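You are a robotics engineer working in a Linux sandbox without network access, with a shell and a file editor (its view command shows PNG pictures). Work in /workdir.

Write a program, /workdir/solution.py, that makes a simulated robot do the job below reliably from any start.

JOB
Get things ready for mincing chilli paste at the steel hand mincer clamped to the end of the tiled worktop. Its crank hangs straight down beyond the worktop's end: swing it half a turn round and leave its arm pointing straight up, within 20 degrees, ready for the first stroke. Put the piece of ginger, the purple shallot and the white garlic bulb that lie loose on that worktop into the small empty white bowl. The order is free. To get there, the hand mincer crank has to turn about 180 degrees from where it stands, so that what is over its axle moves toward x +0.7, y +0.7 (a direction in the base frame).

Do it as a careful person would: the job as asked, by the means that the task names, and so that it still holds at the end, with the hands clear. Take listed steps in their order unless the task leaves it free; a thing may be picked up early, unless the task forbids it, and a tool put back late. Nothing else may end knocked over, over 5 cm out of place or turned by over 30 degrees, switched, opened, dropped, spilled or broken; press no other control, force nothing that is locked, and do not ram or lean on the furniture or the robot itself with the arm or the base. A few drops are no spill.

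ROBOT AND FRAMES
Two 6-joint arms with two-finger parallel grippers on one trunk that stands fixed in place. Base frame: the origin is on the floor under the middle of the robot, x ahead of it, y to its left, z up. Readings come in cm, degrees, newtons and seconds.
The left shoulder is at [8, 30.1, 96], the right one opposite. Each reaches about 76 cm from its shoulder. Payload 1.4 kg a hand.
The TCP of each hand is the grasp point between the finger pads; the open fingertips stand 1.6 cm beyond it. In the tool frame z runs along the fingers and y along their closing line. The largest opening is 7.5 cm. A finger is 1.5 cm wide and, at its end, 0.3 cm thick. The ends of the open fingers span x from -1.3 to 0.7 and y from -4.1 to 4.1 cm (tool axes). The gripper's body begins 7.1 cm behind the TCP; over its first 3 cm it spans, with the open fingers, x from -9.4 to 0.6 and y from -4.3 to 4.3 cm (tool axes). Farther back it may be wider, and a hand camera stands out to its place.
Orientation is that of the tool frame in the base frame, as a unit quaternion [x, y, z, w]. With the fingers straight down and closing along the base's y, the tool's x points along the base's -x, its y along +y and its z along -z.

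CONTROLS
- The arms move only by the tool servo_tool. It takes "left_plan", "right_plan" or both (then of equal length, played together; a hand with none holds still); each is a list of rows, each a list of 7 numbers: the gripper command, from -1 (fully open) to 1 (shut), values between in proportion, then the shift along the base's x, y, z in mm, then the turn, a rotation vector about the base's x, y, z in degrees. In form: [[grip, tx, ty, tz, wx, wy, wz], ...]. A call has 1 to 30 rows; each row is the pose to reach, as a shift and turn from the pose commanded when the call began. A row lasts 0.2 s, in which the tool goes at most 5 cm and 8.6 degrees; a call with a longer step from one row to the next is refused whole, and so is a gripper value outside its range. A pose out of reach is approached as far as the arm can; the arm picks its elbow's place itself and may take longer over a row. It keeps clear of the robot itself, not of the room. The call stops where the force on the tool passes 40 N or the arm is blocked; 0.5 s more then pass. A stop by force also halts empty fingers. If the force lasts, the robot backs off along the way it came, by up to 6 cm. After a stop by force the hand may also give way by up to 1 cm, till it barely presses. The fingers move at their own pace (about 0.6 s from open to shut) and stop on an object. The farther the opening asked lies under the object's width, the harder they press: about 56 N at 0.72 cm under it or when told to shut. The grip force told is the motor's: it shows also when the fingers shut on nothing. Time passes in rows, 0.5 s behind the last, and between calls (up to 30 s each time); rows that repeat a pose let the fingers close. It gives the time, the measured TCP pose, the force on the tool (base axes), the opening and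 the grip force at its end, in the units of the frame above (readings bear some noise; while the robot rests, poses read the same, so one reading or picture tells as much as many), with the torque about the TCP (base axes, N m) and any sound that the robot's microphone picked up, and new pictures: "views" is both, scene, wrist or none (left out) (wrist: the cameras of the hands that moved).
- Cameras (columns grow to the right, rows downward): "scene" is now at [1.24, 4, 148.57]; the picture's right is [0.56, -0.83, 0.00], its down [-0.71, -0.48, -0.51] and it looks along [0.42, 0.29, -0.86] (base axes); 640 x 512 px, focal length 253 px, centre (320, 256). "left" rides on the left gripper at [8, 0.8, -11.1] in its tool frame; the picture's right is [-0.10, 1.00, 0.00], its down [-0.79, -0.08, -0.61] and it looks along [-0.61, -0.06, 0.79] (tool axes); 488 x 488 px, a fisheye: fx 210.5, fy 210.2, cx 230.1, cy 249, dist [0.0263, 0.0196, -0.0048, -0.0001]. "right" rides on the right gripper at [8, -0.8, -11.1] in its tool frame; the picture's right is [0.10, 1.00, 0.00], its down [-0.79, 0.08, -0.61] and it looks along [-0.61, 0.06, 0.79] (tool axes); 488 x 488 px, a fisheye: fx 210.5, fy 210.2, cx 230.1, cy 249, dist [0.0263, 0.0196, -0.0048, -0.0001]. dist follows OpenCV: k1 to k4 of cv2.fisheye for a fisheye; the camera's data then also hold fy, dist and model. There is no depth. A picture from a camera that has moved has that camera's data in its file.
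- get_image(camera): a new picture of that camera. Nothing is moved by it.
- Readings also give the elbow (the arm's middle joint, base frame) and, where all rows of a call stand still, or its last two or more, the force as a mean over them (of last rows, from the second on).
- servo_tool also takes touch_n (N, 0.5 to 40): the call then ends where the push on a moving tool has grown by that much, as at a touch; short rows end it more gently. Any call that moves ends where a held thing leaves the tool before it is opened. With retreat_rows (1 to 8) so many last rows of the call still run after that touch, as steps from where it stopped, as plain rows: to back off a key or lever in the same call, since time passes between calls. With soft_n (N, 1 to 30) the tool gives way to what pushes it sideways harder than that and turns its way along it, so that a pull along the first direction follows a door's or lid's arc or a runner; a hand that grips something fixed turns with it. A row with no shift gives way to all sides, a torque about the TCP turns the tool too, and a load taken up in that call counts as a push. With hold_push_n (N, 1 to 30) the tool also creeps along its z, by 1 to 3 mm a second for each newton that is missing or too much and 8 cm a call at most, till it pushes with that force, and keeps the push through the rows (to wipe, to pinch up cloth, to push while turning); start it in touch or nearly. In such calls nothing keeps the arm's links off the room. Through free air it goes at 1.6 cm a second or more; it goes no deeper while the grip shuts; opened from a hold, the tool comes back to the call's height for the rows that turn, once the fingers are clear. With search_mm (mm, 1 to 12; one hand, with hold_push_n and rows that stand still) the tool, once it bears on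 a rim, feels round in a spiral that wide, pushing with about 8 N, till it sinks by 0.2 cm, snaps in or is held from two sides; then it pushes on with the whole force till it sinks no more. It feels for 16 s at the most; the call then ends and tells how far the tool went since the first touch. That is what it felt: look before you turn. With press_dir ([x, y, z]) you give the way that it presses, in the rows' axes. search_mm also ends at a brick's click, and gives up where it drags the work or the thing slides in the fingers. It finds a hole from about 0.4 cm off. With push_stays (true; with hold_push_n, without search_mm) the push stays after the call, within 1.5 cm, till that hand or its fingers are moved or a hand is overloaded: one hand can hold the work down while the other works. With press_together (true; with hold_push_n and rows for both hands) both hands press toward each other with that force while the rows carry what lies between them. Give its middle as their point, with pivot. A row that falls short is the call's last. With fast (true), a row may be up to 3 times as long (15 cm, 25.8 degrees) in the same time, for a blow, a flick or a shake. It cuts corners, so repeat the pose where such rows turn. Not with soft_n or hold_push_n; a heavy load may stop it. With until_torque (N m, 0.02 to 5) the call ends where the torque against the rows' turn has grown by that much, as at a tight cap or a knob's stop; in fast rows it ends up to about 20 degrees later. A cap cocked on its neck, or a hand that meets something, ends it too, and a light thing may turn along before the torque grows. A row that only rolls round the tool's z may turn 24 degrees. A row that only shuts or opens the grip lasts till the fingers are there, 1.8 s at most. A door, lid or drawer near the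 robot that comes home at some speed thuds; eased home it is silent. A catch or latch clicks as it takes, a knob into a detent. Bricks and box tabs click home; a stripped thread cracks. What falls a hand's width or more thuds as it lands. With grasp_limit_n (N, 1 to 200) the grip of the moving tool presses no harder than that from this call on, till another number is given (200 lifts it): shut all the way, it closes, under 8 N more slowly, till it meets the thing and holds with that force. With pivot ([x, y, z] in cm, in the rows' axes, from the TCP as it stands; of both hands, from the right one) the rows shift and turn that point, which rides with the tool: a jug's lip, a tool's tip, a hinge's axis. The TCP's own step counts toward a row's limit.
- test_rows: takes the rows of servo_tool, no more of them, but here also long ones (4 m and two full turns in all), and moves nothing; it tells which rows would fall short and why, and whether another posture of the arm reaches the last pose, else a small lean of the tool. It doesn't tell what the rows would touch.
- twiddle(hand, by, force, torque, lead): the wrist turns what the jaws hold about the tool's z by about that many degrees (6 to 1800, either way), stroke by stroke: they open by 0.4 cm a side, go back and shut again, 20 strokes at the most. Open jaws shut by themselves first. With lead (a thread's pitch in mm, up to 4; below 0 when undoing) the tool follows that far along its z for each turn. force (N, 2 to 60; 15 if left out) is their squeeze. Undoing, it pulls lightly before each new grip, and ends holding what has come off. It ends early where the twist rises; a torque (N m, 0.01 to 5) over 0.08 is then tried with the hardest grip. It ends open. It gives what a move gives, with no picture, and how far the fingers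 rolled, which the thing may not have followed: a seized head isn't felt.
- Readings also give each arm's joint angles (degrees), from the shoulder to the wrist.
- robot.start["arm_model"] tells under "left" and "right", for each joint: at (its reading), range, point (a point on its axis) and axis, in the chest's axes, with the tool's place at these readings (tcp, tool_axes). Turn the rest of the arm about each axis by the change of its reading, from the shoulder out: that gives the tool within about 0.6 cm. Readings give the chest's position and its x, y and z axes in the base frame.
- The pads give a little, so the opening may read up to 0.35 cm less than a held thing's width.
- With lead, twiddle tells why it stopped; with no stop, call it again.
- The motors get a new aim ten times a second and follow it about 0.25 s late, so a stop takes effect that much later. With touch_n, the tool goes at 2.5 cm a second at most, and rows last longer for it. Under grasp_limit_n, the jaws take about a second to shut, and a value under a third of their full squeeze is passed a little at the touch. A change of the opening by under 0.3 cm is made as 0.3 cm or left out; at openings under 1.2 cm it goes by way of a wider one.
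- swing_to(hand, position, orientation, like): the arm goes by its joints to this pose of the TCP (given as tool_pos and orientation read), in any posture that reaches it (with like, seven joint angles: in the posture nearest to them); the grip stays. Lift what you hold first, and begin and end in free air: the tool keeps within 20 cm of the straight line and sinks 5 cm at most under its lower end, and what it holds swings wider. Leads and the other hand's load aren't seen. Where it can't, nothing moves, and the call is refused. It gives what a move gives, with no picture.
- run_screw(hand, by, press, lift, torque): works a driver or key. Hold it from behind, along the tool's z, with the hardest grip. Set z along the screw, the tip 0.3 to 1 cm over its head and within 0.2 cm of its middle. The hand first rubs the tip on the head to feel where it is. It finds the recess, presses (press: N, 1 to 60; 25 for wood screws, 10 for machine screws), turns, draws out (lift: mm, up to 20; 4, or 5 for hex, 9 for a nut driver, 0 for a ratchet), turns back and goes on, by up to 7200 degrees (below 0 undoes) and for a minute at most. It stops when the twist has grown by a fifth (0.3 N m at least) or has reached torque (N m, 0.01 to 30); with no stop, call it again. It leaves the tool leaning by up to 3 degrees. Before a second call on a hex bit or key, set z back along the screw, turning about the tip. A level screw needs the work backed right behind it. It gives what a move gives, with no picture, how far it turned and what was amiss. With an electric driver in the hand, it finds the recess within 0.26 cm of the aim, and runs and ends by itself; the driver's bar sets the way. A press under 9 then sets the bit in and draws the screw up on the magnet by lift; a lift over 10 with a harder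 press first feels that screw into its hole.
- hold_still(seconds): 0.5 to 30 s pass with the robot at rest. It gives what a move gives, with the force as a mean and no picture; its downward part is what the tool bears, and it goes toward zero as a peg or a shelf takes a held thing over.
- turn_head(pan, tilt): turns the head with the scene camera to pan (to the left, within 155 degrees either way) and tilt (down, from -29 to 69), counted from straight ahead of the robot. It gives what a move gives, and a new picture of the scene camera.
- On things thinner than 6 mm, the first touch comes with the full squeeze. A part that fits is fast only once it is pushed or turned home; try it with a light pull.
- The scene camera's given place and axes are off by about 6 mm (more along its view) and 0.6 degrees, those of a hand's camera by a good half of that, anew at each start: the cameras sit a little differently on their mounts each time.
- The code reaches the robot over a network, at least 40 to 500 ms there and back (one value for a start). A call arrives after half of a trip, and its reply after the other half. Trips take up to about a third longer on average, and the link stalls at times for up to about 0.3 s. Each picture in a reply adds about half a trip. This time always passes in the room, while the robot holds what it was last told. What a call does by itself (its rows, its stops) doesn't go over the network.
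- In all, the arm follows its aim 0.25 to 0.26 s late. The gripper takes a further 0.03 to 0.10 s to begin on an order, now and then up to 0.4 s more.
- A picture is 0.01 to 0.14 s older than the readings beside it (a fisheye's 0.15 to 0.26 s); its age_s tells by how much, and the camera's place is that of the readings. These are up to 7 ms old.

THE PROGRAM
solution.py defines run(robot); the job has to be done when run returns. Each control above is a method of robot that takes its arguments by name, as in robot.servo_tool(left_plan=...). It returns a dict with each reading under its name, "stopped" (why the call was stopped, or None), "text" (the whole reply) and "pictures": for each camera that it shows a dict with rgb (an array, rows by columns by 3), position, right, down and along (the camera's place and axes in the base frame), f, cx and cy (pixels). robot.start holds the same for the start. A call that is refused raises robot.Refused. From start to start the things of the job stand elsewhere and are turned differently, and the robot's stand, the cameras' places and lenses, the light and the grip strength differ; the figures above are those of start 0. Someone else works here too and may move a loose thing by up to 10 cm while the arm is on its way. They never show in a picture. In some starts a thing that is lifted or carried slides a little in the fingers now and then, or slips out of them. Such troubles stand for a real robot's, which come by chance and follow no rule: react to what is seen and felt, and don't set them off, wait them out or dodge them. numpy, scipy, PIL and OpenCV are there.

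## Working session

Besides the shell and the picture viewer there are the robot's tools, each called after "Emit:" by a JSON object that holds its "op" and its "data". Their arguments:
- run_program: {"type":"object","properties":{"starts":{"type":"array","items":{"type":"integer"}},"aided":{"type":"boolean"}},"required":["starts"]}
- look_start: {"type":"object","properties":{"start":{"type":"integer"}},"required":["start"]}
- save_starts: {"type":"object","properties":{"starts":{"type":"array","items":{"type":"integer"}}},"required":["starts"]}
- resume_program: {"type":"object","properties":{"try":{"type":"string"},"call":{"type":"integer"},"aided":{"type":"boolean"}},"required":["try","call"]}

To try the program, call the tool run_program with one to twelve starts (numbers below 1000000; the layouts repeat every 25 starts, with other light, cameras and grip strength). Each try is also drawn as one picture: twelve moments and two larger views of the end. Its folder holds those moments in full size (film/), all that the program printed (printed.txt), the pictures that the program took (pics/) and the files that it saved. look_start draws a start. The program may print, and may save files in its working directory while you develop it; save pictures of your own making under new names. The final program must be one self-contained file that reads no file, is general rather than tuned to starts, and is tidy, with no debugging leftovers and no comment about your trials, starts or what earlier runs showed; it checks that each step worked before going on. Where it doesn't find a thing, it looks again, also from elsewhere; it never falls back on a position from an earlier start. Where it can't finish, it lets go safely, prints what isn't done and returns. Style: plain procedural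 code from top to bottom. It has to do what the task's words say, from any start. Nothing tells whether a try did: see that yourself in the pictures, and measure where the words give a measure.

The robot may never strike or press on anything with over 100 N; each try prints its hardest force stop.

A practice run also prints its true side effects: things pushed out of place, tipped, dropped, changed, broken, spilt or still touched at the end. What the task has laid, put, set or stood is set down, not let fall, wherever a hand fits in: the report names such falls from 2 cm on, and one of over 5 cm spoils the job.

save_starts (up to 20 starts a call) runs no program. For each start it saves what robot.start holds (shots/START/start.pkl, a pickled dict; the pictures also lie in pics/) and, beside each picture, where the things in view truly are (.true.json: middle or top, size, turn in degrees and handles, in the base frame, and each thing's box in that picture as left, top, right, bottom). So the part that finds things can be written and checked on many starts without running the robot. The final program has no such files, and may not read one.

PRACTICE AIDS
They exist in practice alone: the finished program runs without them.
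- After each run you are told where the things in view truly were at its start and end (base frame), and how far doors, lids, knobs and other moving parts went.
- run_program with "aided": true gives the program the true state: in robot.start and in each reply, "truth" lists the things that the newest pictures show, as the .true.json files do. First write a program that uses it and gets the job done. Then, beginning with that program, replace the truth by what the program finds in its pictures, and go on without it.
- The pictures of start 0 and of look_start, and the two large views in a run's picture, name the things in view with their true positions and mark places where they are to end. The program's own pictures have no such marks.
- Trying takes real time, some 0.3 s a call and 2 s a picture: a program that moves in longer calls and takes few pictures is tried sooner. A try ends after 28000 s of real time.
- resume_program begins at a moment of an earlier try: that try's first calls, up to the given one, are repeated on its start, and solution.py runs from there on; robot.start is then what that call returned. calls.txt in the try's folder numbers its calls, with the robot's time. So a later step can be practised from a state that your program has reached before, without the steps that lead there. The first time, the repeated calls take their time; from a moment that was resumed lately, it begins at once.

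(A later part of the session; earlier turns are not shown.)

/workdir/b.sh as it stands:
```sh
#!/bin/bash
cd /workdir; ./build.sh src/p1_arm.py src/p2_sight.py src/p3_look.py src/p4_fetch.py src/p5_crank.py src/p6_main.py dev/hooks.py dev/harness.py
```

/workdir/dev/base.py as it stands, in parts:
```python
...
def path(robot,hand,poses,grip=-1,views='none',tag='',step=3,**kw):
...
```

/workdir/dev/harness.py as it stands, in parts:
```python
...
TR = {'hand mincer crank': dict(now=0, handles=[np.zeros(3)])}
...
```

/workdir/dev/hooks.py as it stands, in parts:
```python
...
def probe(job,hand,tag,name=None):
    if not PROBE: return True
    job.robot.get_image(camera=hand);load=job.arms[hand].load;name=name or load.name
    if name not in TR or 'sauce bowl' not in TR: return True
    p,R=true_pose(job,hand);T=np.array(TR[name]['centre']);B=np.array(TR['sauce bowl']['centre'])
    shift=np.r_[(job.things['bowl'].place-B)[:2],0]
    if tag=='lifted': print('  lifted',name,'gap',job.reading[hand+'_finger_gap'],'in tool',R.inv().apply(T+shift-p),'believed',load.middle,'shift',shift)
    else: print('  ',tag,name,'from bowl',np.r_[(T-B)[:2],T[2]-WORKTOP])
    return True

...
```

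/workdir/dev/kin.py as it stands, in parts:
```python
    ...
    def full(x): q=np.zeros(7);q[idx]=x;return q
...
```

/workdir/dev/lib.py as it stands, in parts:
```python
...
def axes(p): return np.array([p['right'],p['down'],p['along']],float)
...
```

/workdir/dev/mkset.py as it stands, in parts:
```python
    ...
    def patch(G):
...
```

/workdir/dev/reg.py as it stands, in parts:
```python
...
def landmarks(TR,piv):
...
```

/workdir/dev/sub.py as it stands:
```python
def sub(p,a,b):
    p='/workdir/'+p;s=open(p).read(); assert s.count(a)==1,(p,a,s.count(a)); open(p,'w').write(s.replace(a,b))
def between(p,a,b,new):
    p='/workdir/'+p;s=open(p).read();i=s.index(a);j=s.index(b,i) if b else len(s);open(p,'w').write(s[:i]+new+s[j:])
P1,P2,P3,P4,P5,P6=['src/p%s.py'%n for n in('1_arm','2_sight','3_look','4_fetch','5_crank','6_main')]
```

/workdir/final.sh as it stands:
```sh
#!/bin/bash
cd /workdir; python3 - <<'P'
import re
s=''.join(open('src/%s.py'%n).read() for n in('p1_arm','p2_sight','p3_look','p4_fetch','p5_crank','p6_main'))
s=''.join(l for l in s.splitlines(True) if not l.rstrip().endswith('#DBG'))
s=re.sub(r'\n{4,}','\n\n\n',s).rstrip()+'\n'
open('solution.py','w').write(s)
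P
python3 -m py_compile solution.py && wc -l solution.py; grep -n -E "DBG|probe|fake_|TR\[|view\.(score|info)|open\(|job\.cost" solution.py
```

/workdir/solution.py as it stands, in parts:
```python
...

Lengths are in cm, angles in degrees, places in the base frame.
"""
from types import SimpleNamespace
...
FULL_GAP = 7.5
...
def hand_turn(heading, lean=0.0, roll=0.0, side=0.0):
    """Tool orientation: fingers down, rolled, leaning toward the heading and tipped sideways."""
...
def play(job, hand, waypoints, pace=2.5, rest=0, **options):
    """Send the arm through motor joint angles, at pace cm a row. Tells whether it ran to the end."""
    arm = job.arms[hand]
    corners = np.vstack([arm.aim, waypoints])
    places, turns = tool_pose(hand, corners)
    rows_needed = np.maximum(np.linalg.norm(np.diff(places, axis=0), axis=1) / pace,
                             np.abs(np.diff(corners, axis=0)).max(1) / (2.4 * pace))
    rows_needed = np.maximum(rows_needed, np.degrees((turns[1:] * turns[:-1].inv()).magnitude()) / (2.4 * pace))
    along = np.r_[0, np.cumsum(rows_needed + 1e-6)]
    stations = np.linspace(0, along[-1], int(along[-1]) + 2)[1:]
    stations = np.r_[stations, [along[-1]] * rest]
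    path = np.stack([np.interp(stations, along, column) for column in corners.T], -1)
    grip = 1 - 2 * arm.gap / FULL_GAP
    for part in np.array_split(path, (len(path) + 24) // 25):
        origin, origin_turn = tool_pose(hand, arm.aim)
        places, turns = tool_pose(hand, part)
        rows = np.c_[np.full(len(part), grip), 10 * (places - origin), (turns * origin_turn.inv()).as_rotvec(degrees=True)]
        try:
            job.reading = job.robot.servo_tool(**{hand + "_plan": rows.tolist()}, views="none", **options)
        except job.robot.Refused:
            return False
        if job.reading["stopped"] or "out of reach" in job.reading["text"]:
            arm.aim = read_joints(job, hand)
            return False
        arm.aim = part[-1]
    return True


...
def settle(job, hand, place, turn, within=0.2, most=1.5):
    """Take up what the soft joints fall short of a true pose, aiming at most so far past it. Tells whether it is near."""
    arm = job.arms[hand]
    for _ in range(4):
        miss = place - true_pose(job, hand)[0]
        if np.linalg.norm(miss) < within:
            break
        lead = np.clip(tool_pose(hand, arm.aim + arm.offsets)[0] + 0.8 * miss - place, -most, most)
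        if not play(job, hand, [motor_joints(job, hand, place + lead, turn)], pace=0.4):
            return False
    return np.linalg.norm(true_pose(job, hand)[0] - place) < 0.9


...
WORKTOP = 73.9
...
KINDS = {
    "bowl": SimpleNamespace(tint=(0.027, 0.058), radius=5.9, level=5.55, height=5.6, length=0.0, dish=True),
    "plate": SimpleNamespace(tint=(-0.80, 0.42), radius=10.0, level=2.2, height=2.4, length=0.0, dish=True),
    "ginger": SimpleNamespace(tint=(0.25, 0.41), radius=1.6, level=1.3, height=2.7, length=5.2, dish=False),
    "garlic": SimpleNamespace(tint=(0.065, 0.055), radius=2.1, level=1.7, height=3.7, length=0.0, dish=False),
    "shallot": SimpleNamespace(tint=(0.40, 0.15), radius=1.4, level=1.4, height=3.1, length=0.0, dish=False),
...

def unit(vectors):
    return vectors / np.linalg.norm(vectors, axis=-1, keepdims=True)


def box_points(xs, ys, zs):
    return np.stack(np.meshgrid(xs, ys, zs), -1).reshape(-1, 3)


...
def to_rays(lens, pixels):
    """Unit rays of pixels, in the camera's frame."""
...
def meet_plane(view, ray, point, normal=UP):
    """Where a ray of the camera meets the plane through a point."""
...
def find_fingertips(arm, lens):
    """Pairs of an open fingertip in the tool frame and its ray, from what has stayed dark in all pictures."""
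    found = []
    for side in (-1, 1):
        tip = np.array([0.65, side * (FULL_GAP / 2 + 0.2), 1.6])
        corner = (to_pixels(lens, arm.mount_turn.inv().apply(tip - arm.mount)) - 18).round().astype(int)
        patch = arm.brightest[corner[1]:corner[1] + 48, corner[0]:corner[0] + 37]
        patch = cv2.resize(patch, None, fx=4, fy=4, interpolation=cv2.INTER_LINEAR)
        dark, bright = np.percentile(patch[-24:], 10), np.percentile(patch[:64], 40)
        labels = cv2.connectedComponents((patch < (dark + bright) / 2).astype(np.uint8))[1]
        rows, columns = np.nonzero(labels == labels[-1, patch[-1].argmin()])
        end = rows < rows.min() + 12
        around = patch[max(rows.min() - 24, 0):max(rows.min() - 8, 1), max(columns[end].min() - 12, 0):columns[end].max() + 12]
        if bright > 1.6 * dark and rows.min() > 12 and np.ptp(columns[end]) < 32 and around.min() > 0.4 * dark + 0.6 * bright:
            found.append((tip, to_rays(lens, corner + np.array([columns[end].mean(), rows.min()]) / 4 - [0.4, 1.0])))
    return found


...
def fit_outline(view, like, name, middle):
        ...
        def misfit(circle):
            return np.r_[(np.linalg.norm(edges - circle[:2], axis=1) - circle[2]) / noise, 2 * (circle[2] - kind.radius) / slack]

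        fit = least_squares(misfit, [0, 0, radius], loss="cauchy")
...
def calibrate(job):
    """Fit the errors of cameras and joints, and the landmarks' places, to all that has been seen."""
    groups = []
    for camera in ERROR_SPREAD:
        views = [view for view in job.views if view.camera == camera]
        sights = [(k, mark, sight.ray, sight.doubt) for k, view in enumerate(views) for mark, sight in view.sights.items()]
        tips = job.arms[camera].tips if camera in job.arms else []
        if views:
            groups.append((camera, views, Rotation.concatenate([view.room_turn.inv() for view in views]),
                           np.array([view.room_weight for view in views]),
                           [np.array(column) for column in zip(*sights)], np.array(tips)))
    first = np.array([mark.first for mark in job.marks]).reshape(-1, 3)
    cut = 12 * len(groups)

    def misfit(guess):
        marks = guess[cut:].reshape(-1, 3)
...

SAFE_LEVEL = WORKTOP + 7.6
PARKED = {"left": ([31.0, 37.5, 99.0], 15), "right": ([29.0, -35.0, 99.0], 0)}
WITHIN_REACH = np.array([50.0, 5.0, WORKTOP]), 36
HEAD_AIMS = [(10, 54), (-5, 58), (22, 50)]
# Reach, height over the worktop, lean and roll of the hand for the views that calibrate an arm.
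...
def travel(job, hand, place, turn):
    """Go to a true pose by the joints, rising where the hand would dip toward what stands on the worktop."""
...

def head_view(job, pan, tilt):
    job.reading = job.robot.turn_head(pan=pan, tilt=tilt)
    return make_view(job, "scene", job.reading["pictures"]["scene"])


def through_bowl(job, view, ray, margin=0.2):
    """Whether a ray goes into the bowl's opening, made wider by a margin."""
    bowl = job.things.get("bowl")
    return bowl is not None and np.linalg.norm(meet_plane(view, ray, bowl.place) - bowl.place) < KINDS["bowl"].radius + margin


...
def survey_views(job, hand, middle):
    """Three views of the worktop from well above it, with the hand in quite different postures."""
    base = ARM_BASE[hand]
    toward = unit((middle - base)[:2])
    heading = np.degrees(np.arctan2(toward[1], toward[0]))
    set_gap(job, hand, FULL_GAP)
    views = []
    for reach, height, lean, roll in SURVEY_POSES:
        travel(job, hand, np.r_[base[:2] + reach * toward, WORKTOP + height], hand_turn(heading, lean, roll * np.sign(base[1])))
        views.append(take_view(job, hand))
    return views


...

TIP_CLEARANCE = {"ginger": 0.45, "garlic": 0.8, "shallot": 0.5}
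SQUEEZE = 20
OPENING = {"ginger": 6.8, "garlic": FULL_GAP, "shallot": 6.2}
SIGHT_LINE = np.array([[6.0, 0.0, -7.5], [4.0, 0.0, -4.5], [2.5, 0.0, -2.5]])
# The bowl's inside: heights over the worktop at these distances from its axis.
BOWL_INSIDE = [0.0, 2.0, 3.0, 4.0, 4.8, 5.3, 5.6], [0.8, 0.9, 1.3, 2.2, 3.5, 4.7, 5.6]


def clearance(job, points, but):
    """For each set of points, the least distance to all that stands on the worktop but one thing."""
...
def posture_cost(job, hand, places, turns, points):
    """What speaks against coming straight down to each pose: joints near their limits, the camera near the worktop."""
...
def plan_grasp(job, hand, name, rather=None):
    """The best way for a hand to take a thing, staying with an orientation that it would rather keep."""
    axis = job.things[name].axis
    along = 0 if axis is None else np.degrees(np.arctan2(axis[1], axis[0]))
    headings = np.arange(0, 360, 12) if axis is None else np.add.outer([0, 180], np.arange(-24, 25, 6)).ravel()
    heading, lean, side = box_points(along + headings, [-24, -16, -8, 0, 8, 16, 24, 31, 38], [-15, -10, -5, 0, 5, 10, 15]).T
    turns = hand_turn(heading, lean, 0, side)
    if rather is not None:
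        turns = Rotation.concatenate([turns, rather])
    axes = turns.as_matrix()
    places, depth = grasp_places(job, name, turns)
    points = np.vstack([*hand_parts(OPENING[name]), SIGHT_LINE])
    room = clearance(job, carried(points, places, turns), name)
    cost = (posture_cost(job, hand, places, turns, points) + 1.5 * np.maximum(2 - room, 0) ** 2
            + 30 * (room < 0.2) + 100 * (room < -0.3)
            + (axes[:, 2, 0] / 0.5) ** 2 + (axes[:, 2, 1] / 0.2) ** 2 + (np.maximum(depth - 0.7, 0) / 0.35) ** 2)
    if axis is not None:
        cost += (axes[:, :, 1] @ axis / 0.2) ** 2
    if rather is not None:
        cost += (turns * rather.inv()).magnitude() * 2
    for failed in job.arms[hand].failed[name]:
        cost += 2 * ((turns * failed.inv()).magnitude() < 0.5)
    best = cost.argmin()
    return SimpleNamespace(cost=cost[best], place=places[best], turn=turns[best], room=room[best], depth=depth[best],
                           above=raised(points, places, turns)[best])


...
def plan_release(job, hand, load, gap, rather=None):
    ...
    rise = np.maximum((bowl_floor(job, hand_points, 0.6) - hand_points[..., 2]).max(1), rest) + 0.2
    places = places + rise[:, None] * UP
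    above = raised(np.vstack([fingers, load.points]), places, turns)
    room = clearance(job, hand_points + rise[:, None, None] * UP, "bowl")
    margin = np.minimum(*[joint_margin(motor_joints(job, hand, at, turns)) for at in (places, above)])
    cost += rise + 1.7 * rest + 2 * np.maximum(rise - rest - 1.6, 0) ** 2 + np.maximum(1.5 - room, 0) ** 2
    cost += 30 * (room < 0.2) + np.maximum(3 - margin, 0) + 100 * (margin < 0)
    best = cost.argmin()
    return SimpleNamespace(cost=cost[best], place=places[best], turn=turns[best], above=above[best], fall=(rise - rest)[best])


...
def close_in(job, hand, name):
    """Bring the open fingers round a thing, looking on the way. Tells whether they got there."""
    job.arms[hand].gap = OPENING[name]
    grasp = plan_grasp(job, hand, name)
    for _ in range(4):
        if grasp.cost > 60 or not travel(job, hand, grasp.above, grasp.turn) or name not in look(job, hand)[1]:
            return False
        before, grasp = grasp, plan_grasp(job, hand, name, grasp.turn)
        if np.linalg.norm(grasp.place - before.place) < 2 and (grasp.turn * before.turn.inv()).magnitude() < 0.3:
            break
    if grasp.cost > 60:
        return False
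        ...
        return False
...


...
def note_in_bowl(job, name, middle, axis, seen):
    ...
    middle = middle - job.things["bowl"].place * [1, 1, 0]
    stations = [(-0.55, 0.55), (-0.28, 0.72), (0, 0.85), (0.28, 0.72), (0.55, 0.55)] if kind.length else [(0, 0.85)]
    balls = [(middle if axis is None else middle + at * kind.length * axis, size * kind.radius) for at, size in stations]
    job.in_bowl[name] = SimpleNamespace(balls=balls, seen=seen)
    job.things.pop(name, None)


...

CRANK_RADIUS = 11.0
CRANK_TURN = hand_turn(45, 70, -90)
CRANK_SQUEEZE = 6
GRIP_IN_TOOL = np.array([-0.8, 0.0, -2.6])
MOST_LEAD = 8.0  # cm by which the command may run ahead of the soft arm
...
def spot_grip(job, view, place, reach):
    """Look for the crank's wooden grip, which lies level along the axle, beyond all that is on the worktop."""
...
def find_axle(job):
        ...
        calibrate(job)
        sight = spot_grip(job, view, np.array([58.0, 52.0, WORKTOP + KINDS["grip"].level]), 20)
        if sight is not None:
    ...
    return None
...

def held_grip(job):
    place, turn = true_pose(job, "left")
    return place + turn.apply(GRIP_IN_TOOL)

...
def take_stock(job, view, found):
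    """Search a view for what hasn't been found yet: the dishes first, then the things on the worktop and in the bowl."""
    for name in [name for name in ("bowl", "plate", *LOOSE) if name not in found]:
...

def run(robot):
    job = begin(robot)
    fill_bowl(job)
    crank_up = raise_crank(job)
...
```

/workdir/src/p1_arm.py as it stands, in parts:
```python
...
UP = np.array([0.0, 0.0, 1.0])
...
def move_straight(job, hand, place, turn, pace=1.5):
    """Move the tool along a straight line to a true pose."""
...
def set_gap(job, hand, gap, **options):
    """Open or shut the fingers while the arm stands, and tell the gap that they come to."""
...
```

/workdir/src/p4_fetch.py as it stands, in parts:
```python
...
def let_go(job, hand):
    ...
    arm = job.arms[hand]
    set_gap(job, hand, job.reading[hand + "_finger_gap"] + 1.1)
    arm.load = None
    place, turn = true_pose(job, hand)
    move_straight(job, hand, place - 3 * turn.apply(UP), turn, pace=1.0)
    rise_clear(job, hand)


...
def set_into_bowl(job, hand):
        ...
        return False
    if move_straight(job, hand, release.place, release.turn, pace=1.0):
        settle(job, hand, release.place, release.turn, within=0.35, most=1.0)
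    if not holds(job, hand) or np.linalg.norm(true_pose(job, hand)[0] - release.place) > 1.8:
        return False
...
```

```bash
cd /workdir; python3 - <<'E'
import sys;sys.path.insert(0,'dev')
from sub import *
sub(P1,'''        rows = np.c_[np.full(len(part), grip), 10 * (places - origin), (turns * origin_turn.inv()).as_rotvec(degrees=True)]
''','''        turned = (turns * origin_turn.inv()).as_rotvec(degrees=True)
        rows = np.c_[np.full(len(part), grip), 10 * (places - origin), turned]
''')
sub(P1,'Take up what the soft joints fall short of a true pose, aiming at most so far past it. Tells whether it is near.','Make up what the soft joints fall short of a true pose, aiming at most so far past it. Tells if it is near.')
sub(P2,'''        end = rows < rows.min() + 12
        around = patch[max(rows.min() - 24, 0):max(rows.min() - 8, 1), max(columns[end].min() - 12, 0):columns[end].max() + 12]
        if bright > 1.6 * dark and rows.min() > 12 and np.ptp(columns[end]) < 32 and around.min() > 0.4 * dark + 0.6 * bright:
            found.append((tip, to_rays(lens, corner + np.array([columns[end].mean(), rows.min()]) / 4 - [0.4, 1.0])))
''','''        top, end = rows.min(), columns[rows < rows.min() + 12]
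        around = patch[max(top - 24, 0):max(top - 8, 1), max(end.min() - 12, 0):end.max() + 12]
        if bright > 1.6 * dark and top > 12 and np.ptp(end) < 32 and around.min() > 0.4 * dark + 0.6 * bright:
            found.append((tip, to_rays(lens, corner + np.array([end.mean(), top]) / 4 - [0.4, 1.0])))
''')
sub(P2,'''            return np.r_[(np.linalg.norm(edges - circle[:2], axis=1) - circle[2]) / noise, 2 * (circle[2] - kind.radius) / slack]
''','''            off_circle = np.linalg.norm(edges - circle[:2], axis=1) - circle[2]
            return np.r_[off_circle / noise, 2 * (circle[2] - kind.radius) / slack]
''')
sub(P2,'''        sights = [(k, mark, sight.ray, sight.doubt) for k, view in enumerate(views) for mark, sight in view.sights.items()]
''','''        sights = [(k, mark, sight.ray, sight.doubt)
                  for k, view in enumerate(views) for mark, sight in view.sights.items()]
''')
sub(P3,'''    bowl = job.things.get("bowl")
    return bowl is not None and np.linalg.norm(meet_plane(view, ray, bowl.place) - bowl.place) < KINDS["bowl"].radius + margin
''','''    if "bowl" not in job.things:
        return False
    bowl = job.things["bowl"].place
    return np.linalg.norm(meet_plane(view, ray, bowl) - bowl) < KINDS["bowl"].radius + margin
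''')
sub(P3,'''        travel(job, hand, np.r_[base[:2] + reach * toward, WORKTOP + height], hand_turn(heading, lean, roll * np.sign(base[1])))
''','''        place = np.r_[base[:2] + reach * toward, WORKTOP + height]
        travel(job, hand, place, hand_turn(heading, lean, roll * np.sign(base[1])))
''')
sub(P4,'''[-24, -16, -8, 0, 8, 16, 24, 31, 38], [-15, -10, -5, 0, 5, 10, 15]).T''','''[-24, -16, -8, 0, 8, 16, 24, 31, 38], np.arange(-15, 16, 5)).T''')
sub(P4,'''turn=turns[best], above=above[best], fall=(rise - rest)[best])''','''turn=turns[best], above=above[best],
                           fall=(rise - rest)[best])''')
sub(P4,'''    stations = [(-0.55, 0.55), (-0.28, 0.72), (0, 0.85), (0.28, 0.72), (0.55, 0.55)] if kind.length else [(0, 0.85)]
    balls = [(middle if axis is None else middle + at * kind.length * axis, size * kind.radius) for at, size in stations]
''','''    balls = [(middle, 0.85 * kind.radius)]
    if axis is not None:
        balls += [(middle + at * kind.length * axis, size * kind.radius)
                  for at, size in ((-0.55, 0.55), (-0.28, 0.72), (0.28, 0.72), (0.55, 0.55))]
''')
sub(P4,'''            + 30 * (room < 0.2) + 100 * (room < -0.3)
            + (axes[:, 2, 0] / 0.5) ** 2 + (axes[:, 2, 1] / 0.2) ** 2 + (np.maximum(depth - 0.7, 0) / 0.35) ** 2)
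''','''    cost += 30 * (room < 0.2) + 100 * (room < -0.3)
    cost += (axes[:, 2, 0] / 0.5) ** 2 + (axes[:, 2, 1] / 0.2) ** 2 + (np.maximum(depth - 0.7, 0) / 0.35) ** 2
''')
sub(P4,'cost = (posture_cost(job, hand, places, turns, points) + 1.5','cost = posture_cost(job, hand, places, turns, points) + 1.5')
sub(P4,'''TIP_CLEARANCE = {"ginger": 0.45, "garlic": 0.8, "shallot": 0.5}
SQUEEZE = 20
OPENING = {"ginger": 6.8, "garlic": FULL_GAP, "shallot": 6.2}
SIGHT_LINE = np.array([[6.0, 0.0, -7.5], [4.0, 0.0, -4.5], [2.5, 0.0, -2.5]])
''','''OPENING = {"ginger": 6.8, "garlic": FULL_GAP, "shallot": 6.2}
TIP_CLEARANCE = {"ginger": 0.45, "garlic": 0.8, "shallot": 0.5}  # fingertips over the worktop in a grasp
SQUEEZE = 20  # N
WORST_COST = 60  # a plan that costs more is out of reach or touches something
# Points between the hand's camera and the TCP, which must stay free for it to see what is taken.
SIGHT_LINE = np.array([[6.0, 0.0, -7.5], [4.0, 0.0, -4.5], [2.5, 0.0, -2.5]])
''')
s=open(P4).read().replace('.cost > 60','.cost > WORST_COST');open(P4,'w').write(s)
sub(P5,'''CRANK_TURN = hand_turn(45, 70, -90)
CRANK_SQUEEZE = 6
''','''CRANK_TURN = hand_turn(45, 70, -90)  # fingers nearly level toward the wall, one over and one under the grip
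CRANK_SQUEEZE = 6  # N, so light that the grip can turn between the fingers
''')
sub(P5,'''def held_grip(job):
''','''def held_grip(job):
    """Where the grip is while the left hand holds it."""
''')
sub(P3,'''def head_view(job, pan, tilt):
''','''def head_view(job, pan, tilt):
    """Turn the head and work its picture up."""
''')
sub(P2,'''def box_points(xs, ys, zs):
''','''def box_points(xs, ys, zs):
    """All triples of these values."""
''')
sub(P2,'''def unit(vectors):
''','''def unit(vectors):
    """The vectors, scaled to length 1."""
''')
sub(P3,'''SAFE_LEVEL = WORKTOP + 7.6
PARKED = {"left": ([31.0, 37.5, 99.0], 15), "right": ([29.0, -35.0, 99.0], 0)}
WITHIN_REACH = np.array([50.0, 5.0, WORKTOP]), 36
''','''SAFE_LEVEL = WORKTOP + 7.6  # over the bowl's rim
PARKED = {"left": ([31.0, 37.5, 99.0], 15), "right": ([29.0, -35.0, 99.0], 0)}  # place and heading
WITHIN_REACH = np.array([50.0, 5.0, WORKTOP]), 36  # middle and radius of what is searched on the worktop
''')
sub(P6,"Search a view for what hasn't been found yet: the dishes first, then the things on the worktop and in the bowl.","Search a view for what isn't found yet: the dishes first, then the things on the worktop and in the bowl.")
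sub(P6,'''def run(robot):
''','''def run(robot):
    """Fill the bowl, raise the crank, take the hands clear and tell what isn't done."""
''')
sub(P1,'''Lengths are in cm, angles in degrees, places in the base frame.
''','''The things are found by their colours. The errors of the cameras and of the soft joints are fitted on the way,
from the room's straight edges and from the things as landmarks. The crank comes last, since it only balances.
Lengths are in cm, angles in degrees, places in the base frame.
''')
sub(P5,'''CRANK_RADIUS = 11.0
''','''CRANK_RADIUS = 11.0
BY_LEFT_HAND = np.array([58.0, 52.0, WORKTOP + KINDS["grip"].level]), 20  # middle and radius of the search for it
''')
sub(P5,'spot_grip(job, view, np.array([58.0, 52.0, WORKTOP + KINDS["grip"].level]), 20)','spot_grip(job, view, *BY_LEFT_HAND)')
s=open(P5).read().replace('BY_LEFT_HAND','CRANK_SEARCH').replace('middle and radius of the search for it','middle and radius of what is searched');open(P5,'w').write(s)
E
./final.sh;  awk 'length>120{print NR": "$0}' solution.py; cp solution.py dev/final_a.py
```

```text
1290 solution.py
```

Emit:
{"op": "run_program", "data": {"starts": [208,1209,3310,411,5512,613,7714,815,9916,1017,21118,1219]}}

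```text
start 208: the program ran to its end; ended at 289 s after 153 calls; force stops 0; side effects: none; picture: runs/025_start208/film.png
truly, at the start (base frame, cm): hand mincer crank middle [61.9, 49.8, 79.6], turned to 0.0 degrees (shut 0.0, open 360.0); ginger middle [43.2, 12.0, 75.2], turned -127.0 degrees; sauce bowl middle [60.9, 3.6, 76.7], turned 50.0 degrees; shallot middle [48.6, 9.2, 75.4], turned -71.0 degrees; garlic middle [48.6, -1.1, 75.8], turned 167.0 degrees; chilli middle [56.8, 24.9, 74.5], turned 165.0 degrees; chilli middle [57.1, 30.3, 74.4], turned 6.0 degrees; chilli middle [62.0, 34.5, 74.5], turned -109.0 degrees; chilli middle [66.7, 23.7, 75.2], turned -150.0 degrees
truly, at the end (base frame, cm): hand mincer crank middle [61.7, 49.6, 97.3], turned to 178.0 degrees (shut 0.0, open 360.0); ginger middle [62.0, 3.7, 76.7], turned 82.0 degrees; sauce bowl middle [60.7, 3.7, 76.7], turned 51.0 degrees; shallot middle [59.6, 6.5, 76.8], turned -31.0 degrees; garlic middle [58.2, 3.3, 77.3], turned -95.0 degrees; chilli middle [57.1, 30.3, 74.4], turned 6.0 degrees; chilli middle [56.8, 24.9, 74.5], turned 165.0 degrees; chilli middle [62.0, 34.5, 74.5], turned -109.0 degrees; chilli middle [66.7, 23.7, 75.2], turned -150.0 degrees
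truly, parts that move: hand mincer crank turns from 0 (shut) to 360 (open) degrees: 0 at the start, 0 to 178 on the way, 178 at the end

start 1209: the program ran to its end; ended at 292 s after 154 calls; force stops 0; side effects: none; picture: runs/025_start1209/film.png
truly, at the start (base frame, cm): hand mincer crank middle [61.9, 49.8, 79.6], turned to 0.0 degrees (shut 0.0, open 360.0); ginger middle [49.0, 15.5, 75.2], turned 174.0 degrees; sauce bowl middle [61.0, -0.8, 76.7], turned 80.0 degrees; shallot middle [39.3, 7.6, 75.4], turned 99.0 degrees; garlic middle [44.9, 0.5, 75.8], turned 108.0 degrees; chilli middle [57.1, 30.3, 74.4], turned 6.0 degrees; chilli middle [56.8, 24.9, 74.5], turned 165.0 degrees; chilli middle [62.0, 34.5, 74.5], turned -109.0 degrees; chilli middle [66.7, 23.7, 75.2], turned -150.0 degrees
truly, at the end (base frame, cm): hand mincer crank middle [61.7, 49.5, 97.3], turned to 177.7 degrees (shut 0.0, open 360.0); ginger middle [61.8, -1.9, 76.7], turned -140.0 degrees; sauce bowl middle [60.8, -0.7, 76.7], turned 81.0 degrees; shallot middle [58.1, -1.0, 76.6], turned 53.0 degrees; garlic middle [60.6, 1.7, 77.3], turned 50.0 degrees; chilli middle [57.1, 30.3, 74.4], turned 6.0 degrees; chilli middle [56.8, 24.9, 74.5], turned 165.0 degrees; chilli middle [62.0, 34.5, 74.5], turned -109.0 degrees; chilli middle [66.7, 23.7, 75.2], turned -150.0 degrees
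truly, parts that move: hand mincer crank turns from 0 (shut) to 360 (open) degrees: 0 at the start, 0 to 177.7 on the way, 177.7 at the end

start 3310: the program ran to its end; ended at 251 s after 157 calls; force stops 0; side effects: none; picture: runs/025_start3310/film.png
truly, at the start (base frame, cm): hand mincer crank middle [65.5, 53.3, 79.6], turned to 0.0 degrees (shut 0.0, open 360.0); ginger middle [58.2, 13.5, 75.2], turned 138.0 degrees; sauce bowl middle [67.0, -1.2, 76.7], turned 110.0 degrees; shallot middle [49.3, 12.4, 75.4], turned 89.0 degrees; garlic middle [43.2, 6.7, 75.8], turned -143.0 degrees; chilli middle [60.3, 28.5, 74.5], turned 165.0 degrees; chilli middle [60.7, 33.8, 74.4], turned 6.0 degrees; chilli middle [65.6, 38.0, 74.5], turned -109.0 degrees
truly, at the end (base frame, cm): hand mincer crank middle [65.4, 53.2, 97.3], turned to 179.1 degrees (shut 0.0, open 360.0); ginger middle [65.9, -4.2, 76.7], turned -157.0 degrees; sauce bowl middle [65.1, -2.5, 76.7], turned 109.0 degrees; shallot middle [62.4, -2.4, 76.6], turned 75.0 degrees; garlic middle [65.0, -0.1, 77.3], turned 67.0 degrees; chilli middle [60.7, 33.8, 74.4], turned 6.0 degrees; chilli middle [60.3, 28.5, 74.5], turned 165.0 degrees; chilli middle [65.6, 38.0, 74.5], turned -109.0 degrees
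truly, parts that move: hand mincer crank turns from 0 (shut) to 360 (open) degrees: 0 at the start, 0 to 179.1 on the way, 179.1 at the end

start 411: the program ran to its end; ended at 222 s after 149 calls; force stops 0; side effects: none; picture: runs/025_start411/film.png
truly, at the start (base frame, cm): hand mincer crank middle [65.5, 53.3, 79.6], turned to 0.0 degrees (shut 0.0, open 360.0); ginger middle [54.1, 21.1, 75.2], turned -153.0 degrees; sauce bowl middle [65.0, 2.6, 76.7], turned -155.0 degrees; shallot middle [47.9, 13.7, 75.4], turned -14.0 degrees; garlic middle [46.2, 5.9, 75.8], turned 85.0 degrees; chilli middle [60.7, 33.8, 74.4], turned 6.0 degrees; chilli middle [60.3, 28.5, 74.5], turned 165.0 degrees; chilli middle [65.6, 38.0, 74.5], turned -109.0 degrees
truly, at the end (base frame, cm): hand mincer crank middle [65.5, 53.3, 97.3], turned to 180.0 degrees (shut 0.0, open 360.0); ginger middle [65.6, 2.4, 76.7], turned -105.0 degrees; sauce bowl middle [64.0, 3.0, 76.7], turned -149.0 degrees; shallot middle [63.8, 6.1, 76.8], turned 134.0 degrees; garlic middle [61.8, 1.5, 77.4], turned 36.0 degrees; chilli middle [60.7, 33.8, 74.4], turned 6.0 degrees; chilli middle [60.3, 28.5, 74.5], turned 165.0 degrees; chilli middle [65.6, 38.0, 74.5], turned -109.0 degrees
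truly, parts that move: hand mincer crank turns from 0 (shut) to 360 (open) degrees: 0 at the start, 0 to 180 on the way, 180 at the end

start 5512: the program ran to its end; ended at 284 s after 151 calls; force stops 0; side effects: none; picture: runs/025_start5512/film.png
truly, at the start (base frame, cm): hand mincer crank middle [69.0, 49.8, 79.6], turned to 0.0 degrees (shut 0.0, open 360.0); ginger middle [56.3, 13.6, 75.2], turned 91.0 degrees; sauce bowl middle [66.5, 1.1, 76.7], turned -123.0 degrees; shallot middle [47.3, 7.2, 75.4], turned 137.0 degrees; garlic middle [56.9, -6.6, 75.8], turned -155.0 degrees; chilli middle [63.8, 24.9, 74.5], turned 165.0 degrees
truly, at the end (base frame, cm): hand mincer crank middle [68.7, 49.5, 97.3], turned to 177.6 degrees (shut 0.0, open 360.0); ginger middle [66.6, -0.5, 76.7], turned -153.0 degrees; sauce bowl middle [65.9, 1.0, 76.7], turned -131.0 degrees; shallot middle [62.6, 0.2, 77.2], turned -116.0 degrees; garlic middle [64.8, 3.0, 77.3], turned -179.0 degrees; chilli middle [64.2, 30.3, 74.4], turned 6.0 degrees; chilli middle [63.8, 24.9, 74.5], turned 165.0 degrees; chilli middle [69.1, 34.5, 74.5], turned -109.0 degrees
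truly, parts that move: hand mincer crank turns from 0 (shut) to 360 (open) degrees: 0 at the start, 0 to 177.6 on the way, 177.6 at the end; dry goods cupboard left door turns from 0 (shut) to 105 (open) degrees: 0 at the start, 0 to 0 on the way, 0 at the end

start 613: the program ran to its end; ended at 226 s after 152 calls; force stops 0; side effects: none; picture: runs/025_start613/film.png
truly, at the start (base frame, cm): hand mincer crank middle [61.9, 49.8, 79.6], turned to 0.0 degrees (shut 0.0, open 360.0); ginger middle [51.8, 16.3, 75.2], turned -166.0 degrees; sauce bowl middle [63.1, -4.7, 76.7], turned 173.0 degrees; shallot middle [46.1, 8.4, 75.4], turned 34.0 degrees; garlic middle [48.1, -1.3, 75.8], turned 46.0 degrees; chilli middle [56.8, 24.9, 74.5], turned 165.0 degrees; chilli middle [57.1, 30.3, 74.4], turned 6.0 degrees; chilli middle [62.0, 34.5, 74.5], turned -109.0 degrees; chilli middle [66.7, 23.7, 75.2], turned -150.0 degrees; chilli middle [69.1, 22.8, 75.3], turned 40.0 degrees; plastic dish middle [69.3, 21.2, 75.0], turned -135.0 degrees; chilli middle [69.9, 20.2, 75.3], turned -131.0 degrees
truly, at the end (base frame, cm): hand mincer crank middle [61.9, 49.7, 97.3], turned to 179.4 degrees (shut 0.0, open 360.0); ginger middle [63.9, -7.6, 76.9], turned -152.0 degrees; sauce bowl middle [62.9, -5.7, 76.7], turned 172.0 degrees; shallot middle [60.1, -6.6, 76.8], turned -30.0 degrees; garlic middle [63.3, -3.5, 77.3], turned 89.0 degrees; chilli middle [57.1, 30.3, 74.4], turned 6.0 degrees; chilli middle [56.8, 24.9, 74.5], turned 165.0 degrees; chilli middle [62.0, 34.5, 74.5], turned -109.0 degrees
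truly, parts that move: hand mincer crank turns from 0 (shut) to 360 (open) degrees: 0 at the start, 0 to 179.4 on the way, 179.4 at the end

start 7714: the program ran to its end; ended at 234 s after 154 calls; force stops 0; side effects: none; picture: runs/025_start7714/film.png
truly, at the start (base frame, cm): hand mincer crank middle [69.0, 49.8, 79.6], turned to 0.0 degrees (shut 0.0, open 360.0); ginger middle [49.1, 5.5, 75.2], turned -140.0 degrees; sauce bowl middle [67.7, 0.2, 76.7], turned 123.0 degrees; shallot middle [61.6, 11.8, 75.4], turned 80.0 degrees; garlic middle [58.2, -7.4, 75.8], turned -87.0 degrees; chilli middle [63.8, 24.9, 74.5], turned 165.0 degrees; chilli middle [64.2, 30.3, 74.4], turned 6.0 degrees; chilli middle [69.1, 34.5, 74.5], turned -109.0 degrees
truly, at the end (base frame, cm): hand mincer crank middle [68.9, 49.7, 97.3], turned to 179.5 degrees (shut 0.0, open 360.0); ginger middle [67.4, 1.7, 76.7], turned 178.0 degrees; sauce bowl middle [67.5, 0.0, 76.7], turned 119.0 degrees; shallot middle [65.1, -1.7, 76.8], turned 59.0 degrees; garlic middle [68.8, -2.4, 77.3], turned 20.0 degrees; chilli middle [64.2, 30.3, 74.4], turned 6.0 degrees; chilli middle [63.8, 24.9, 74.5], turned 165.0 degrees; chilli middle [69.1, 34.5, 74.5], turned -109.0 degrees
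truly, parts that move: hand mincer crank turns from 0 (shut) to 360 (open) degrees: 0 at the start, 0 to 179.5 on the way, 179.5 at the end

start 815: the program ran to its end; ended at 271 s after 149 calls; force stops 0; side effects: none; picture: runs/025_start815/film.png
truly, at the start (base frame, cm): hand mincer crank middle [61.9, 49.8, 79.6], turned to 0.0 degrees (shut 0.0, open 360.0); ginger middle [50.7, 13.0, 75.2], turned 27.0 degrees; sauce bowl middle [58.9, -6.3, 76.7], turned 130.0 degrees; shallot middle [53.5, 5.2, 75.4], turned 31.0 degrees; garlic middle [39.6, 3.5, 75.8], turned -39.0 degrees; chilli middle [56.8, 24.9, 74.5], turned 165.0 degrees; chilli middle [57.1, 30.3, 74.4], turned 6.0 degrees; chilli middle [62.0, 34.5, 74.5], turned -109.0 degrees; chilli middle [66.7, 23.7, 75.2], turned -150.0 degrees
truly, at the end (base frame, cm): hand mincer crank middle [61.5, 49.4, 97.3], turned to 176.2 degrees (shut 0.0, open 360.0); ginger middle [60.1, -6.3, 76.7], turned 83.0 degrees; sauce bowl middle [58.7, -6.3, 76.7], turned 135.0 degrees; shallot middle [57.5, -3.6, 77.0], turned -87.0 degrees; garlic middle [56.3, -6.8, 77.3], turned -124.0 degrees; chilli middle [57.1, 30.3, 74.4], turned 6.0 degrees; chilli middle [56.8, 24.9, 74.5], turned 165.0 degrees; chilli middle [62.0, 34.5, 74.5], turned -109.0 degrees; chilli middle [66.7, 23.7, 75.2], turned -150.0 degrees
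truly, parts that move: hand mincer crank turns from 0 (shut) to 360 (open) degrees: 0 at the start, 0 to 176.2 on the way, 176.2 at the end

start 9916: the program ran to its end; ended at 230 s after 151 calls; force stops 0; side effects: none; picture: runs/025_start9916/film.png
truly, at the start (base frame, cm): hand mincer crank middle [61.9, 49.8, 79.6], turned to 0.0 degrees (shut 0.0, open 360.0); ginger middle [54.4, 14.4, 75.2], turned 118.0 degrees; sauce bowl middle [60.0, -6.6, 76.7], turned 140.0 degrees; shallot middle [48.5, 8.5, 75.4], turned 48.0 degrees; garlic middle [54.7, 3.4, 75.8], turned -179.0 degrees; chilli middle [56.8, 24.9, 74.5], turned 165.0 degrees; chilli middle [57.1, 30.3, 74.4], turned 6.0 degrees; chilli middle [62.0, 34.5, 74.5], turned -109.0 degrees
truly, at the end (base frame, cm): hand mincer crank middle [61.7, 49.5, 97.3], turned to 177.7 degrees (shut 0.0, open 360.0); ginger middle [62.0, -6.8, 76.9], turned 66.0 degrees; sauce bowl middle [60.1, -6.0, 76.7], turned 147.0 degrees; shallot middle [60.2, -3.6, 76.9], turned 78.0 degrees; garlic middle [57.3, -6.1, 77.3], turned -63.0 degrees; chilli middle [57.1, 30.3, 74.4], turned 6.0 degrees; chilli middle [56.8, 24.9, 74.5], turned 165.0 degrees; chilli middle [62.0, 34.5, 74.5], turned -109.0 degrees; chilli middle [66.7, 23.7, 75.2], turned -150.0 degrees
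truly, parts that move: hand mincer crank turns from 0 (shut) to 360 (open) degrees: 0 at the start, 0 to 177.7 on the way, 177.7 at the end

start 1017: the program ran to its end; ended at 227 s after 153 calls; force stops 0; side effects: none; picture: runs/025_start1017/film.png
truly, at the start (base frame, cm): hand mincer crank middle [61.9, 56.9, 79.6], turned to 0.0 degrees (shut 0.0, open 360.0); ginger middle [47.7, 20.0, 75.2], turned -13.0 degrees; sauce bowl middle [66.8, 4.1, 76.7], turned -142.0 degrees; shallot middle [39.8, 11.4, 75.4], turned -138.0 degrees; garlic middle [45.7, 6.6, 75.8], turned -27.0 degrees; chilli middle [56.8, 32.0, 74.5], turned 165.0 degrees; chilli middle [57.1, 37.3, 74.4], turned 6.0 degrees; chilli middle [62.0, 41.5, 74.5], turned -109.0 degrees
truly, at the end (base frame, cm): hand mincer crank middle [61.8, 56.7, 97.3], turned to 179.1 degrees (shut 0.0, open 360.0); ginger middle [67.9, 4.2, 76.7], turned 97.0 degrees; sauce bowl middle [66.6, 4.3, 76.7], turned -138.0 degrees; shallot middle [65.0, 7.4, 77.5], turned -52.0 degrees; garlic middle [63.9, 4.1, 77.3], turned -112.0 degrees; chilli middle [57.1, 37.3, 74.4], turned 6.0 degrees; chilli middle [56.8, 32.0, 74.5], turned 165.0 degrees; chilli middle [62.0, 41.5, 74.5], turned -109.0 degrees; chilli middle [69.1, 29.8, 75.3], turned 40.0 degrees
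truly, parts that move: hand mincer crank turns from 0 (shut) to 360 (open) degrees: 0 at the start, 0 to 179.1 on the way, 179.1 at the end

start 21118: the program ran to its end; ended at 265 s after 150 calls; force stops 0; side effects: none; picture: runs/025_start21118/film.png
truly, at the start (base frame, cm): hand mincer crank middle [58.4, 53.3, 79.6], turned to 0.0 degrees (shut 0.0, open 360.0); ginger middle [44.3, 19.2, 75.2], turned -47.0 degrees; sauce bowl middle [58.3, 6.0, 76.7], turned -63.0 degrees; shallot middle [41.5, 14.5, 75.4], turned 114.0 degrees; garlic middle [47.2, -0.8, 75.8], turned 142.0 degrees; chilli middle [53.2, 28.5, 74.5], turned 165.0 degrees; chilli middle [53.6, 33.8, 74.4], turned 6.0 degrees; chilli middle [58.5, 38.0, 74.5], turned -109.0 degrees
truly, at the end (base frame, cm): hand mincer crank middle [58.2, 53.1, 97.3], turned to 178.1 degrees (shut 0.0, open 360.0); ginger middle [59.8, 6.0, 76.7], turned -79.0 degrees; sauce bowl middle [58.3, 6.0, 76.7], turned -63.0 degrees; shallot middle [57.5, 3.2, 77.1], turned 21.0 degrees; garlic middle [55.9, 6.2, 77.3], turned -95.0 degrees; chilli middle [53.6, 33.8, 74.4], turned 6.0 degrees; chilli middle [53.2, 28.5, 74.5], turned 165.0 degrees; chilli middle [58.5, 38.0, 74.5], turned -109.0 degrees; chilli middle [63.1, 27.2, 75.2], turned -150.0 degrees; chilli middle [65.6, 26.3, 75.3], turned 40.0 degrees; plastic dish middle [65.8, 24.7, 75.0], turned -135.0 degrees; chilli middle [66.4, 23.7, 75.3], turned -131.0 degrees
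truly, parts that move: hand mincer crank turns from 0 (shut) to 360 (open) degrees: 0 at the start, 0 to 178.1 on the way, 178.1 at the end

start 1219: the program ran to its end; ended at 263 s after 148 calls; force stops 0; side effects: none; picture: runs/025_start1219/film.png
truly, at the start (base frame, cm): hand mincer crank middle [61.9, 56.9, 79.6], turned to 0.0 degrees (shut 0.0, open 360.0); ginger middle [52.9, 22.3, 75.2], turned 126.0 degrees; sauce bowl middle [59.6, 5.3, 76.7], turned -135.0 degrees; shallot middle [48.9, 16.8, 75.4], turned 130.0 degrees; garlic middle [42.9, 8.6, 75.8], turned -133.0 degrees; chilli middle [56.8, 32.0, 74.5], turned 165.0 degrees; chilli middle [57.1, 37.3, 74.4], turned 6.0 degrees
truly, at the end (base frame, cm): hand mincer crank middle [61.9, 56.8, 97.3], turned to 179.6 degrees (shut 0.0, open 360.0); ginger middle [61.0, 6.2, 76.7], turned 104.0 degrees; sauce bowl middle [59.5, 5.6, 76.7], turned -132.0 degrees; shallot middle [57.7, 7.8, 76.6], turned 43.0 degrees; garlic middle [57.4, 4.2, 77.3], turned -90.0 degrees; chilli middle [57.1, 37.3, 74.4], turned 6.0 degrees; chilli middle [56.8, 32.0, 74.5], turned 165.0 degrees; chilli middle [62.0, 41.5, 74.5], turned -109.0 degrees; chilli middle [66.7, 30.7, 75.2], turned -150.0 degrees
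truly, parts that move: hand mincer crank turns from 0 (shut) to 360 (open) degrees: 0 at the start, 0 to 179.6 on the way, 179.6 at the end
```

View /workdir/runs/025_start3310/film.png

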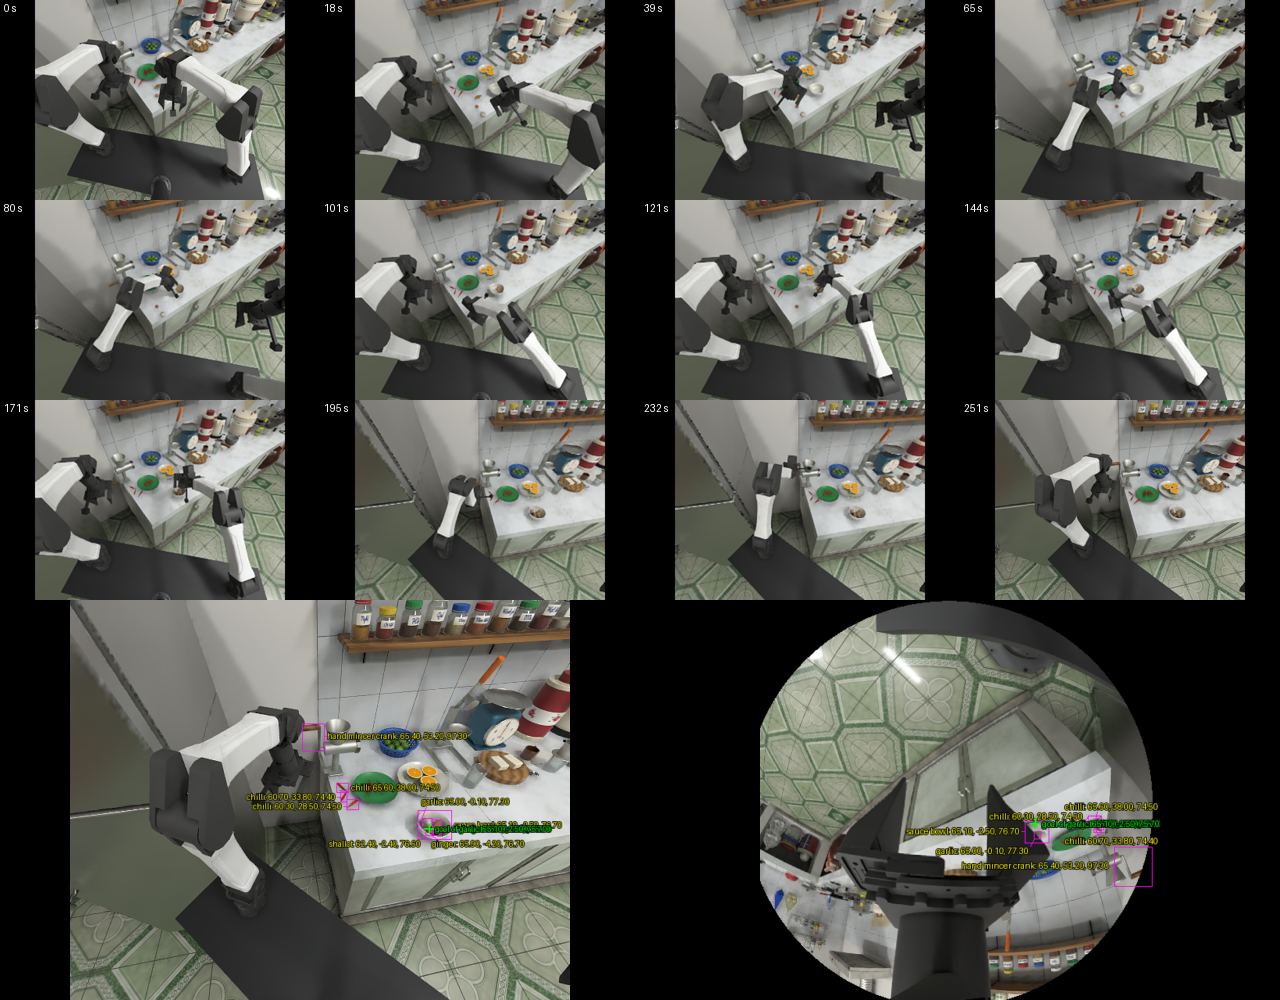

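```bash
cd /workdir; cat runs/025_start*/printed.txt | head; ls runs/025_start3310 runs/025_start3310/pics | tr '\n' ' ' | sed 's/[0-9a-z_]*\.json//g'; sed -n '20,125p' runs/025_start3310/calls.txt | cut -c1-60 | paste - - - 
```

```text
runs/025_start3310: calls.txt film film.png pics printed.txt solution.py  runs/025_start3310/pics:  000_left.png  000_right.png  000_scene.png  003_scene.png  008_right.png  012_right.png  015_right.png  022_left.png  026_left.png  029_left.png  033_left.png  037_left.png  044_left.png  051_left.png  062_left.png  068_right.png  072_right.png  077_right.png  085_right.png  098_right.png  102_right.png  106_right.png  112_right.png  118_right.png  132_right.png  134_scene.png  136_scene.png  141_left.png  145_left.png  148_left.png  184_scene.png 20 39.0 s servo_tool	21 39.1 s get_image	22 42.5 s servo_tool
23 43.3 s servo_tool	24 43.5 s get_image	25 50.3 s servo_tool
26 51.2 s servo_tool	27 51.3 s get_image	28 52.8 s servo_tool
29 54.0 s servo_tool	30 54.9 s servo_tool	31 55.0 s get_image
32 56.6 s servo_tool	33 57.8 s servo_tool	34 58.7 s servo_tool
35 59.6 s servo_tool	36 60.4 s servo_tool	37 60.5 s get_image
38 64.8 s servo_tool	39 66.6 s servo_tool	40 69.8 s servo_tool
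41 70.7 s servo_tool	42 70.8 s get_image	43 72.8 s servo_tool
44 74.3 s servo_tool	45 75.3 s servo_tool	46 77.5 s servo_tool
47 79.3 s servo_tool	48 80.3 s servo_tool	49 81.4 s servo_tool
50 82.3 s servo_tool	51 82.4 s get_image	52 89.4 s servo_tool
53 95.0 s servo_tool	54 95.8 s servo_tool	55 96.0 s get_image
56 97.4 s servo_tool	57 98.7 s servo_tool	58 99.5 s servo_tool
59 99.7 s get_image	60 101.4 s servo_tool	61 102.5 s servo_tool
62 103.3 s servo_tool	63 103.5 s get_image	64 107.8 s servo_tool
65 109.6 s servo_tool	66 113.8 s servo_tool	67 117.3 s servo_tool
68 118.2 s servo_tool	69 118.3 s get_image	70 120.6 s servo_tool
71 122.2 s servo_tool	72 123.3 s servo_tool	73 124.4 s servo_tool
74 125.3 s servo_tool	75 126.9 s servo_tool	76 128.8 s servo_tool
77 130.0 s servo_tool	78 131.3 s servo_tool	79 132.1 s servo_tool
80 132.3 s get_image	81 137.2 s servo_tool	82 138.0 s servo_tool
83 138.1 s get_image	84 139.5 s servo_tool	85 140.7 s servo_tool
86 141.6 s servo_tool	87 141.7 s get_image	88 143.4 s servo_tool
89 144.4 s servo_tool	90 145.3 s servo_tool	91 146.1 s servo_tool
92 146.3 s get_image	93 150.8 s servo_tool	94 152.7 s servo_tool
95 155.7 s servo_tool	96 156.6 s servo_tool	97 156.7 s get_image
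98 158.8 s servo_tool	99 160.5 s servo_tool	100 161.7 s servo_tool
101 163.0 s servo_tool	102 164.0 s servo_tool	103 164.9 s servo_tool
104 166.4 s servo_tool	105 168.2 s servo_tool	106 169.2 s servo_tool
107 170.7 s servo_tool	108 171.7 s servo_tool	109 171.9 s get_image
110 176.8 s servo_tool	111 178.0 s turn_head	112 182.5 s servo_tool
113 183.9 s turn_head	114 187.8 s servo_tool	115 191.0 s servo_tool
116 191.8 s servo_tool	117 192.7 s servo_tool	118 192.8 s get_image
119 195.2 s servo_tool	120 196.1 s servo_tool	121 196.2 s get_image
122 198.0 s servo_tool	123 198.9 s servo_tool	124 199.0 s get_image
125 201.2 s servo_tool		
```

```bash
cd /workdir; sed -i 's/PROBE=0/PROBE=1/' dev/hooks.py; python3 - <<'E'
import sys;sys.path.insert(0,'dev')
from sub import *
sub(P4,'''    if move_straight(job, hand, release.place, release.turn, pace=1.0):
        settle''','''    if move_straight(job, hand, release.place, release.turn, pace=1.0):
        probe(job, hand, "first")  #DBG
        settle''')
sub(P4,'''    set_gap(job, hand, job.reading[hand + "_finger_gap"] + 1.1)
''','''    set_gap(job, hand, job.reading[hand + "_finger_gap"] + 1.1)
    probe(job, hand, "open", "ginger")  #DBG
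''')
sub(P4,'''    move_straight(job, hand, place - 3 * turn.apply(UP), turn, pace=1.0)
''','''    move_straight(job, hand, place - 3 * turn.apply(UP), turn, pace=1.0)
    probe(job, hand, "back", "ginger")  #DBG
''')
s=open('dev/hooks.py').read()
s=s.replace("np.r_[(T-B)[:2],T[2]-WORKTOP])","np.r_[(T-B)[:2],T[2]-WORKTOP],'B',B,TR['sauce bowl']['yaw'],'tcp',p-job.things['bowl'].place,'z',R.apply(UP),'y',R.apply([0,1,0]))")
open('dev/hooks.py','w').write(s)
E
./b.sh
```

```text
1395 solution.py
```

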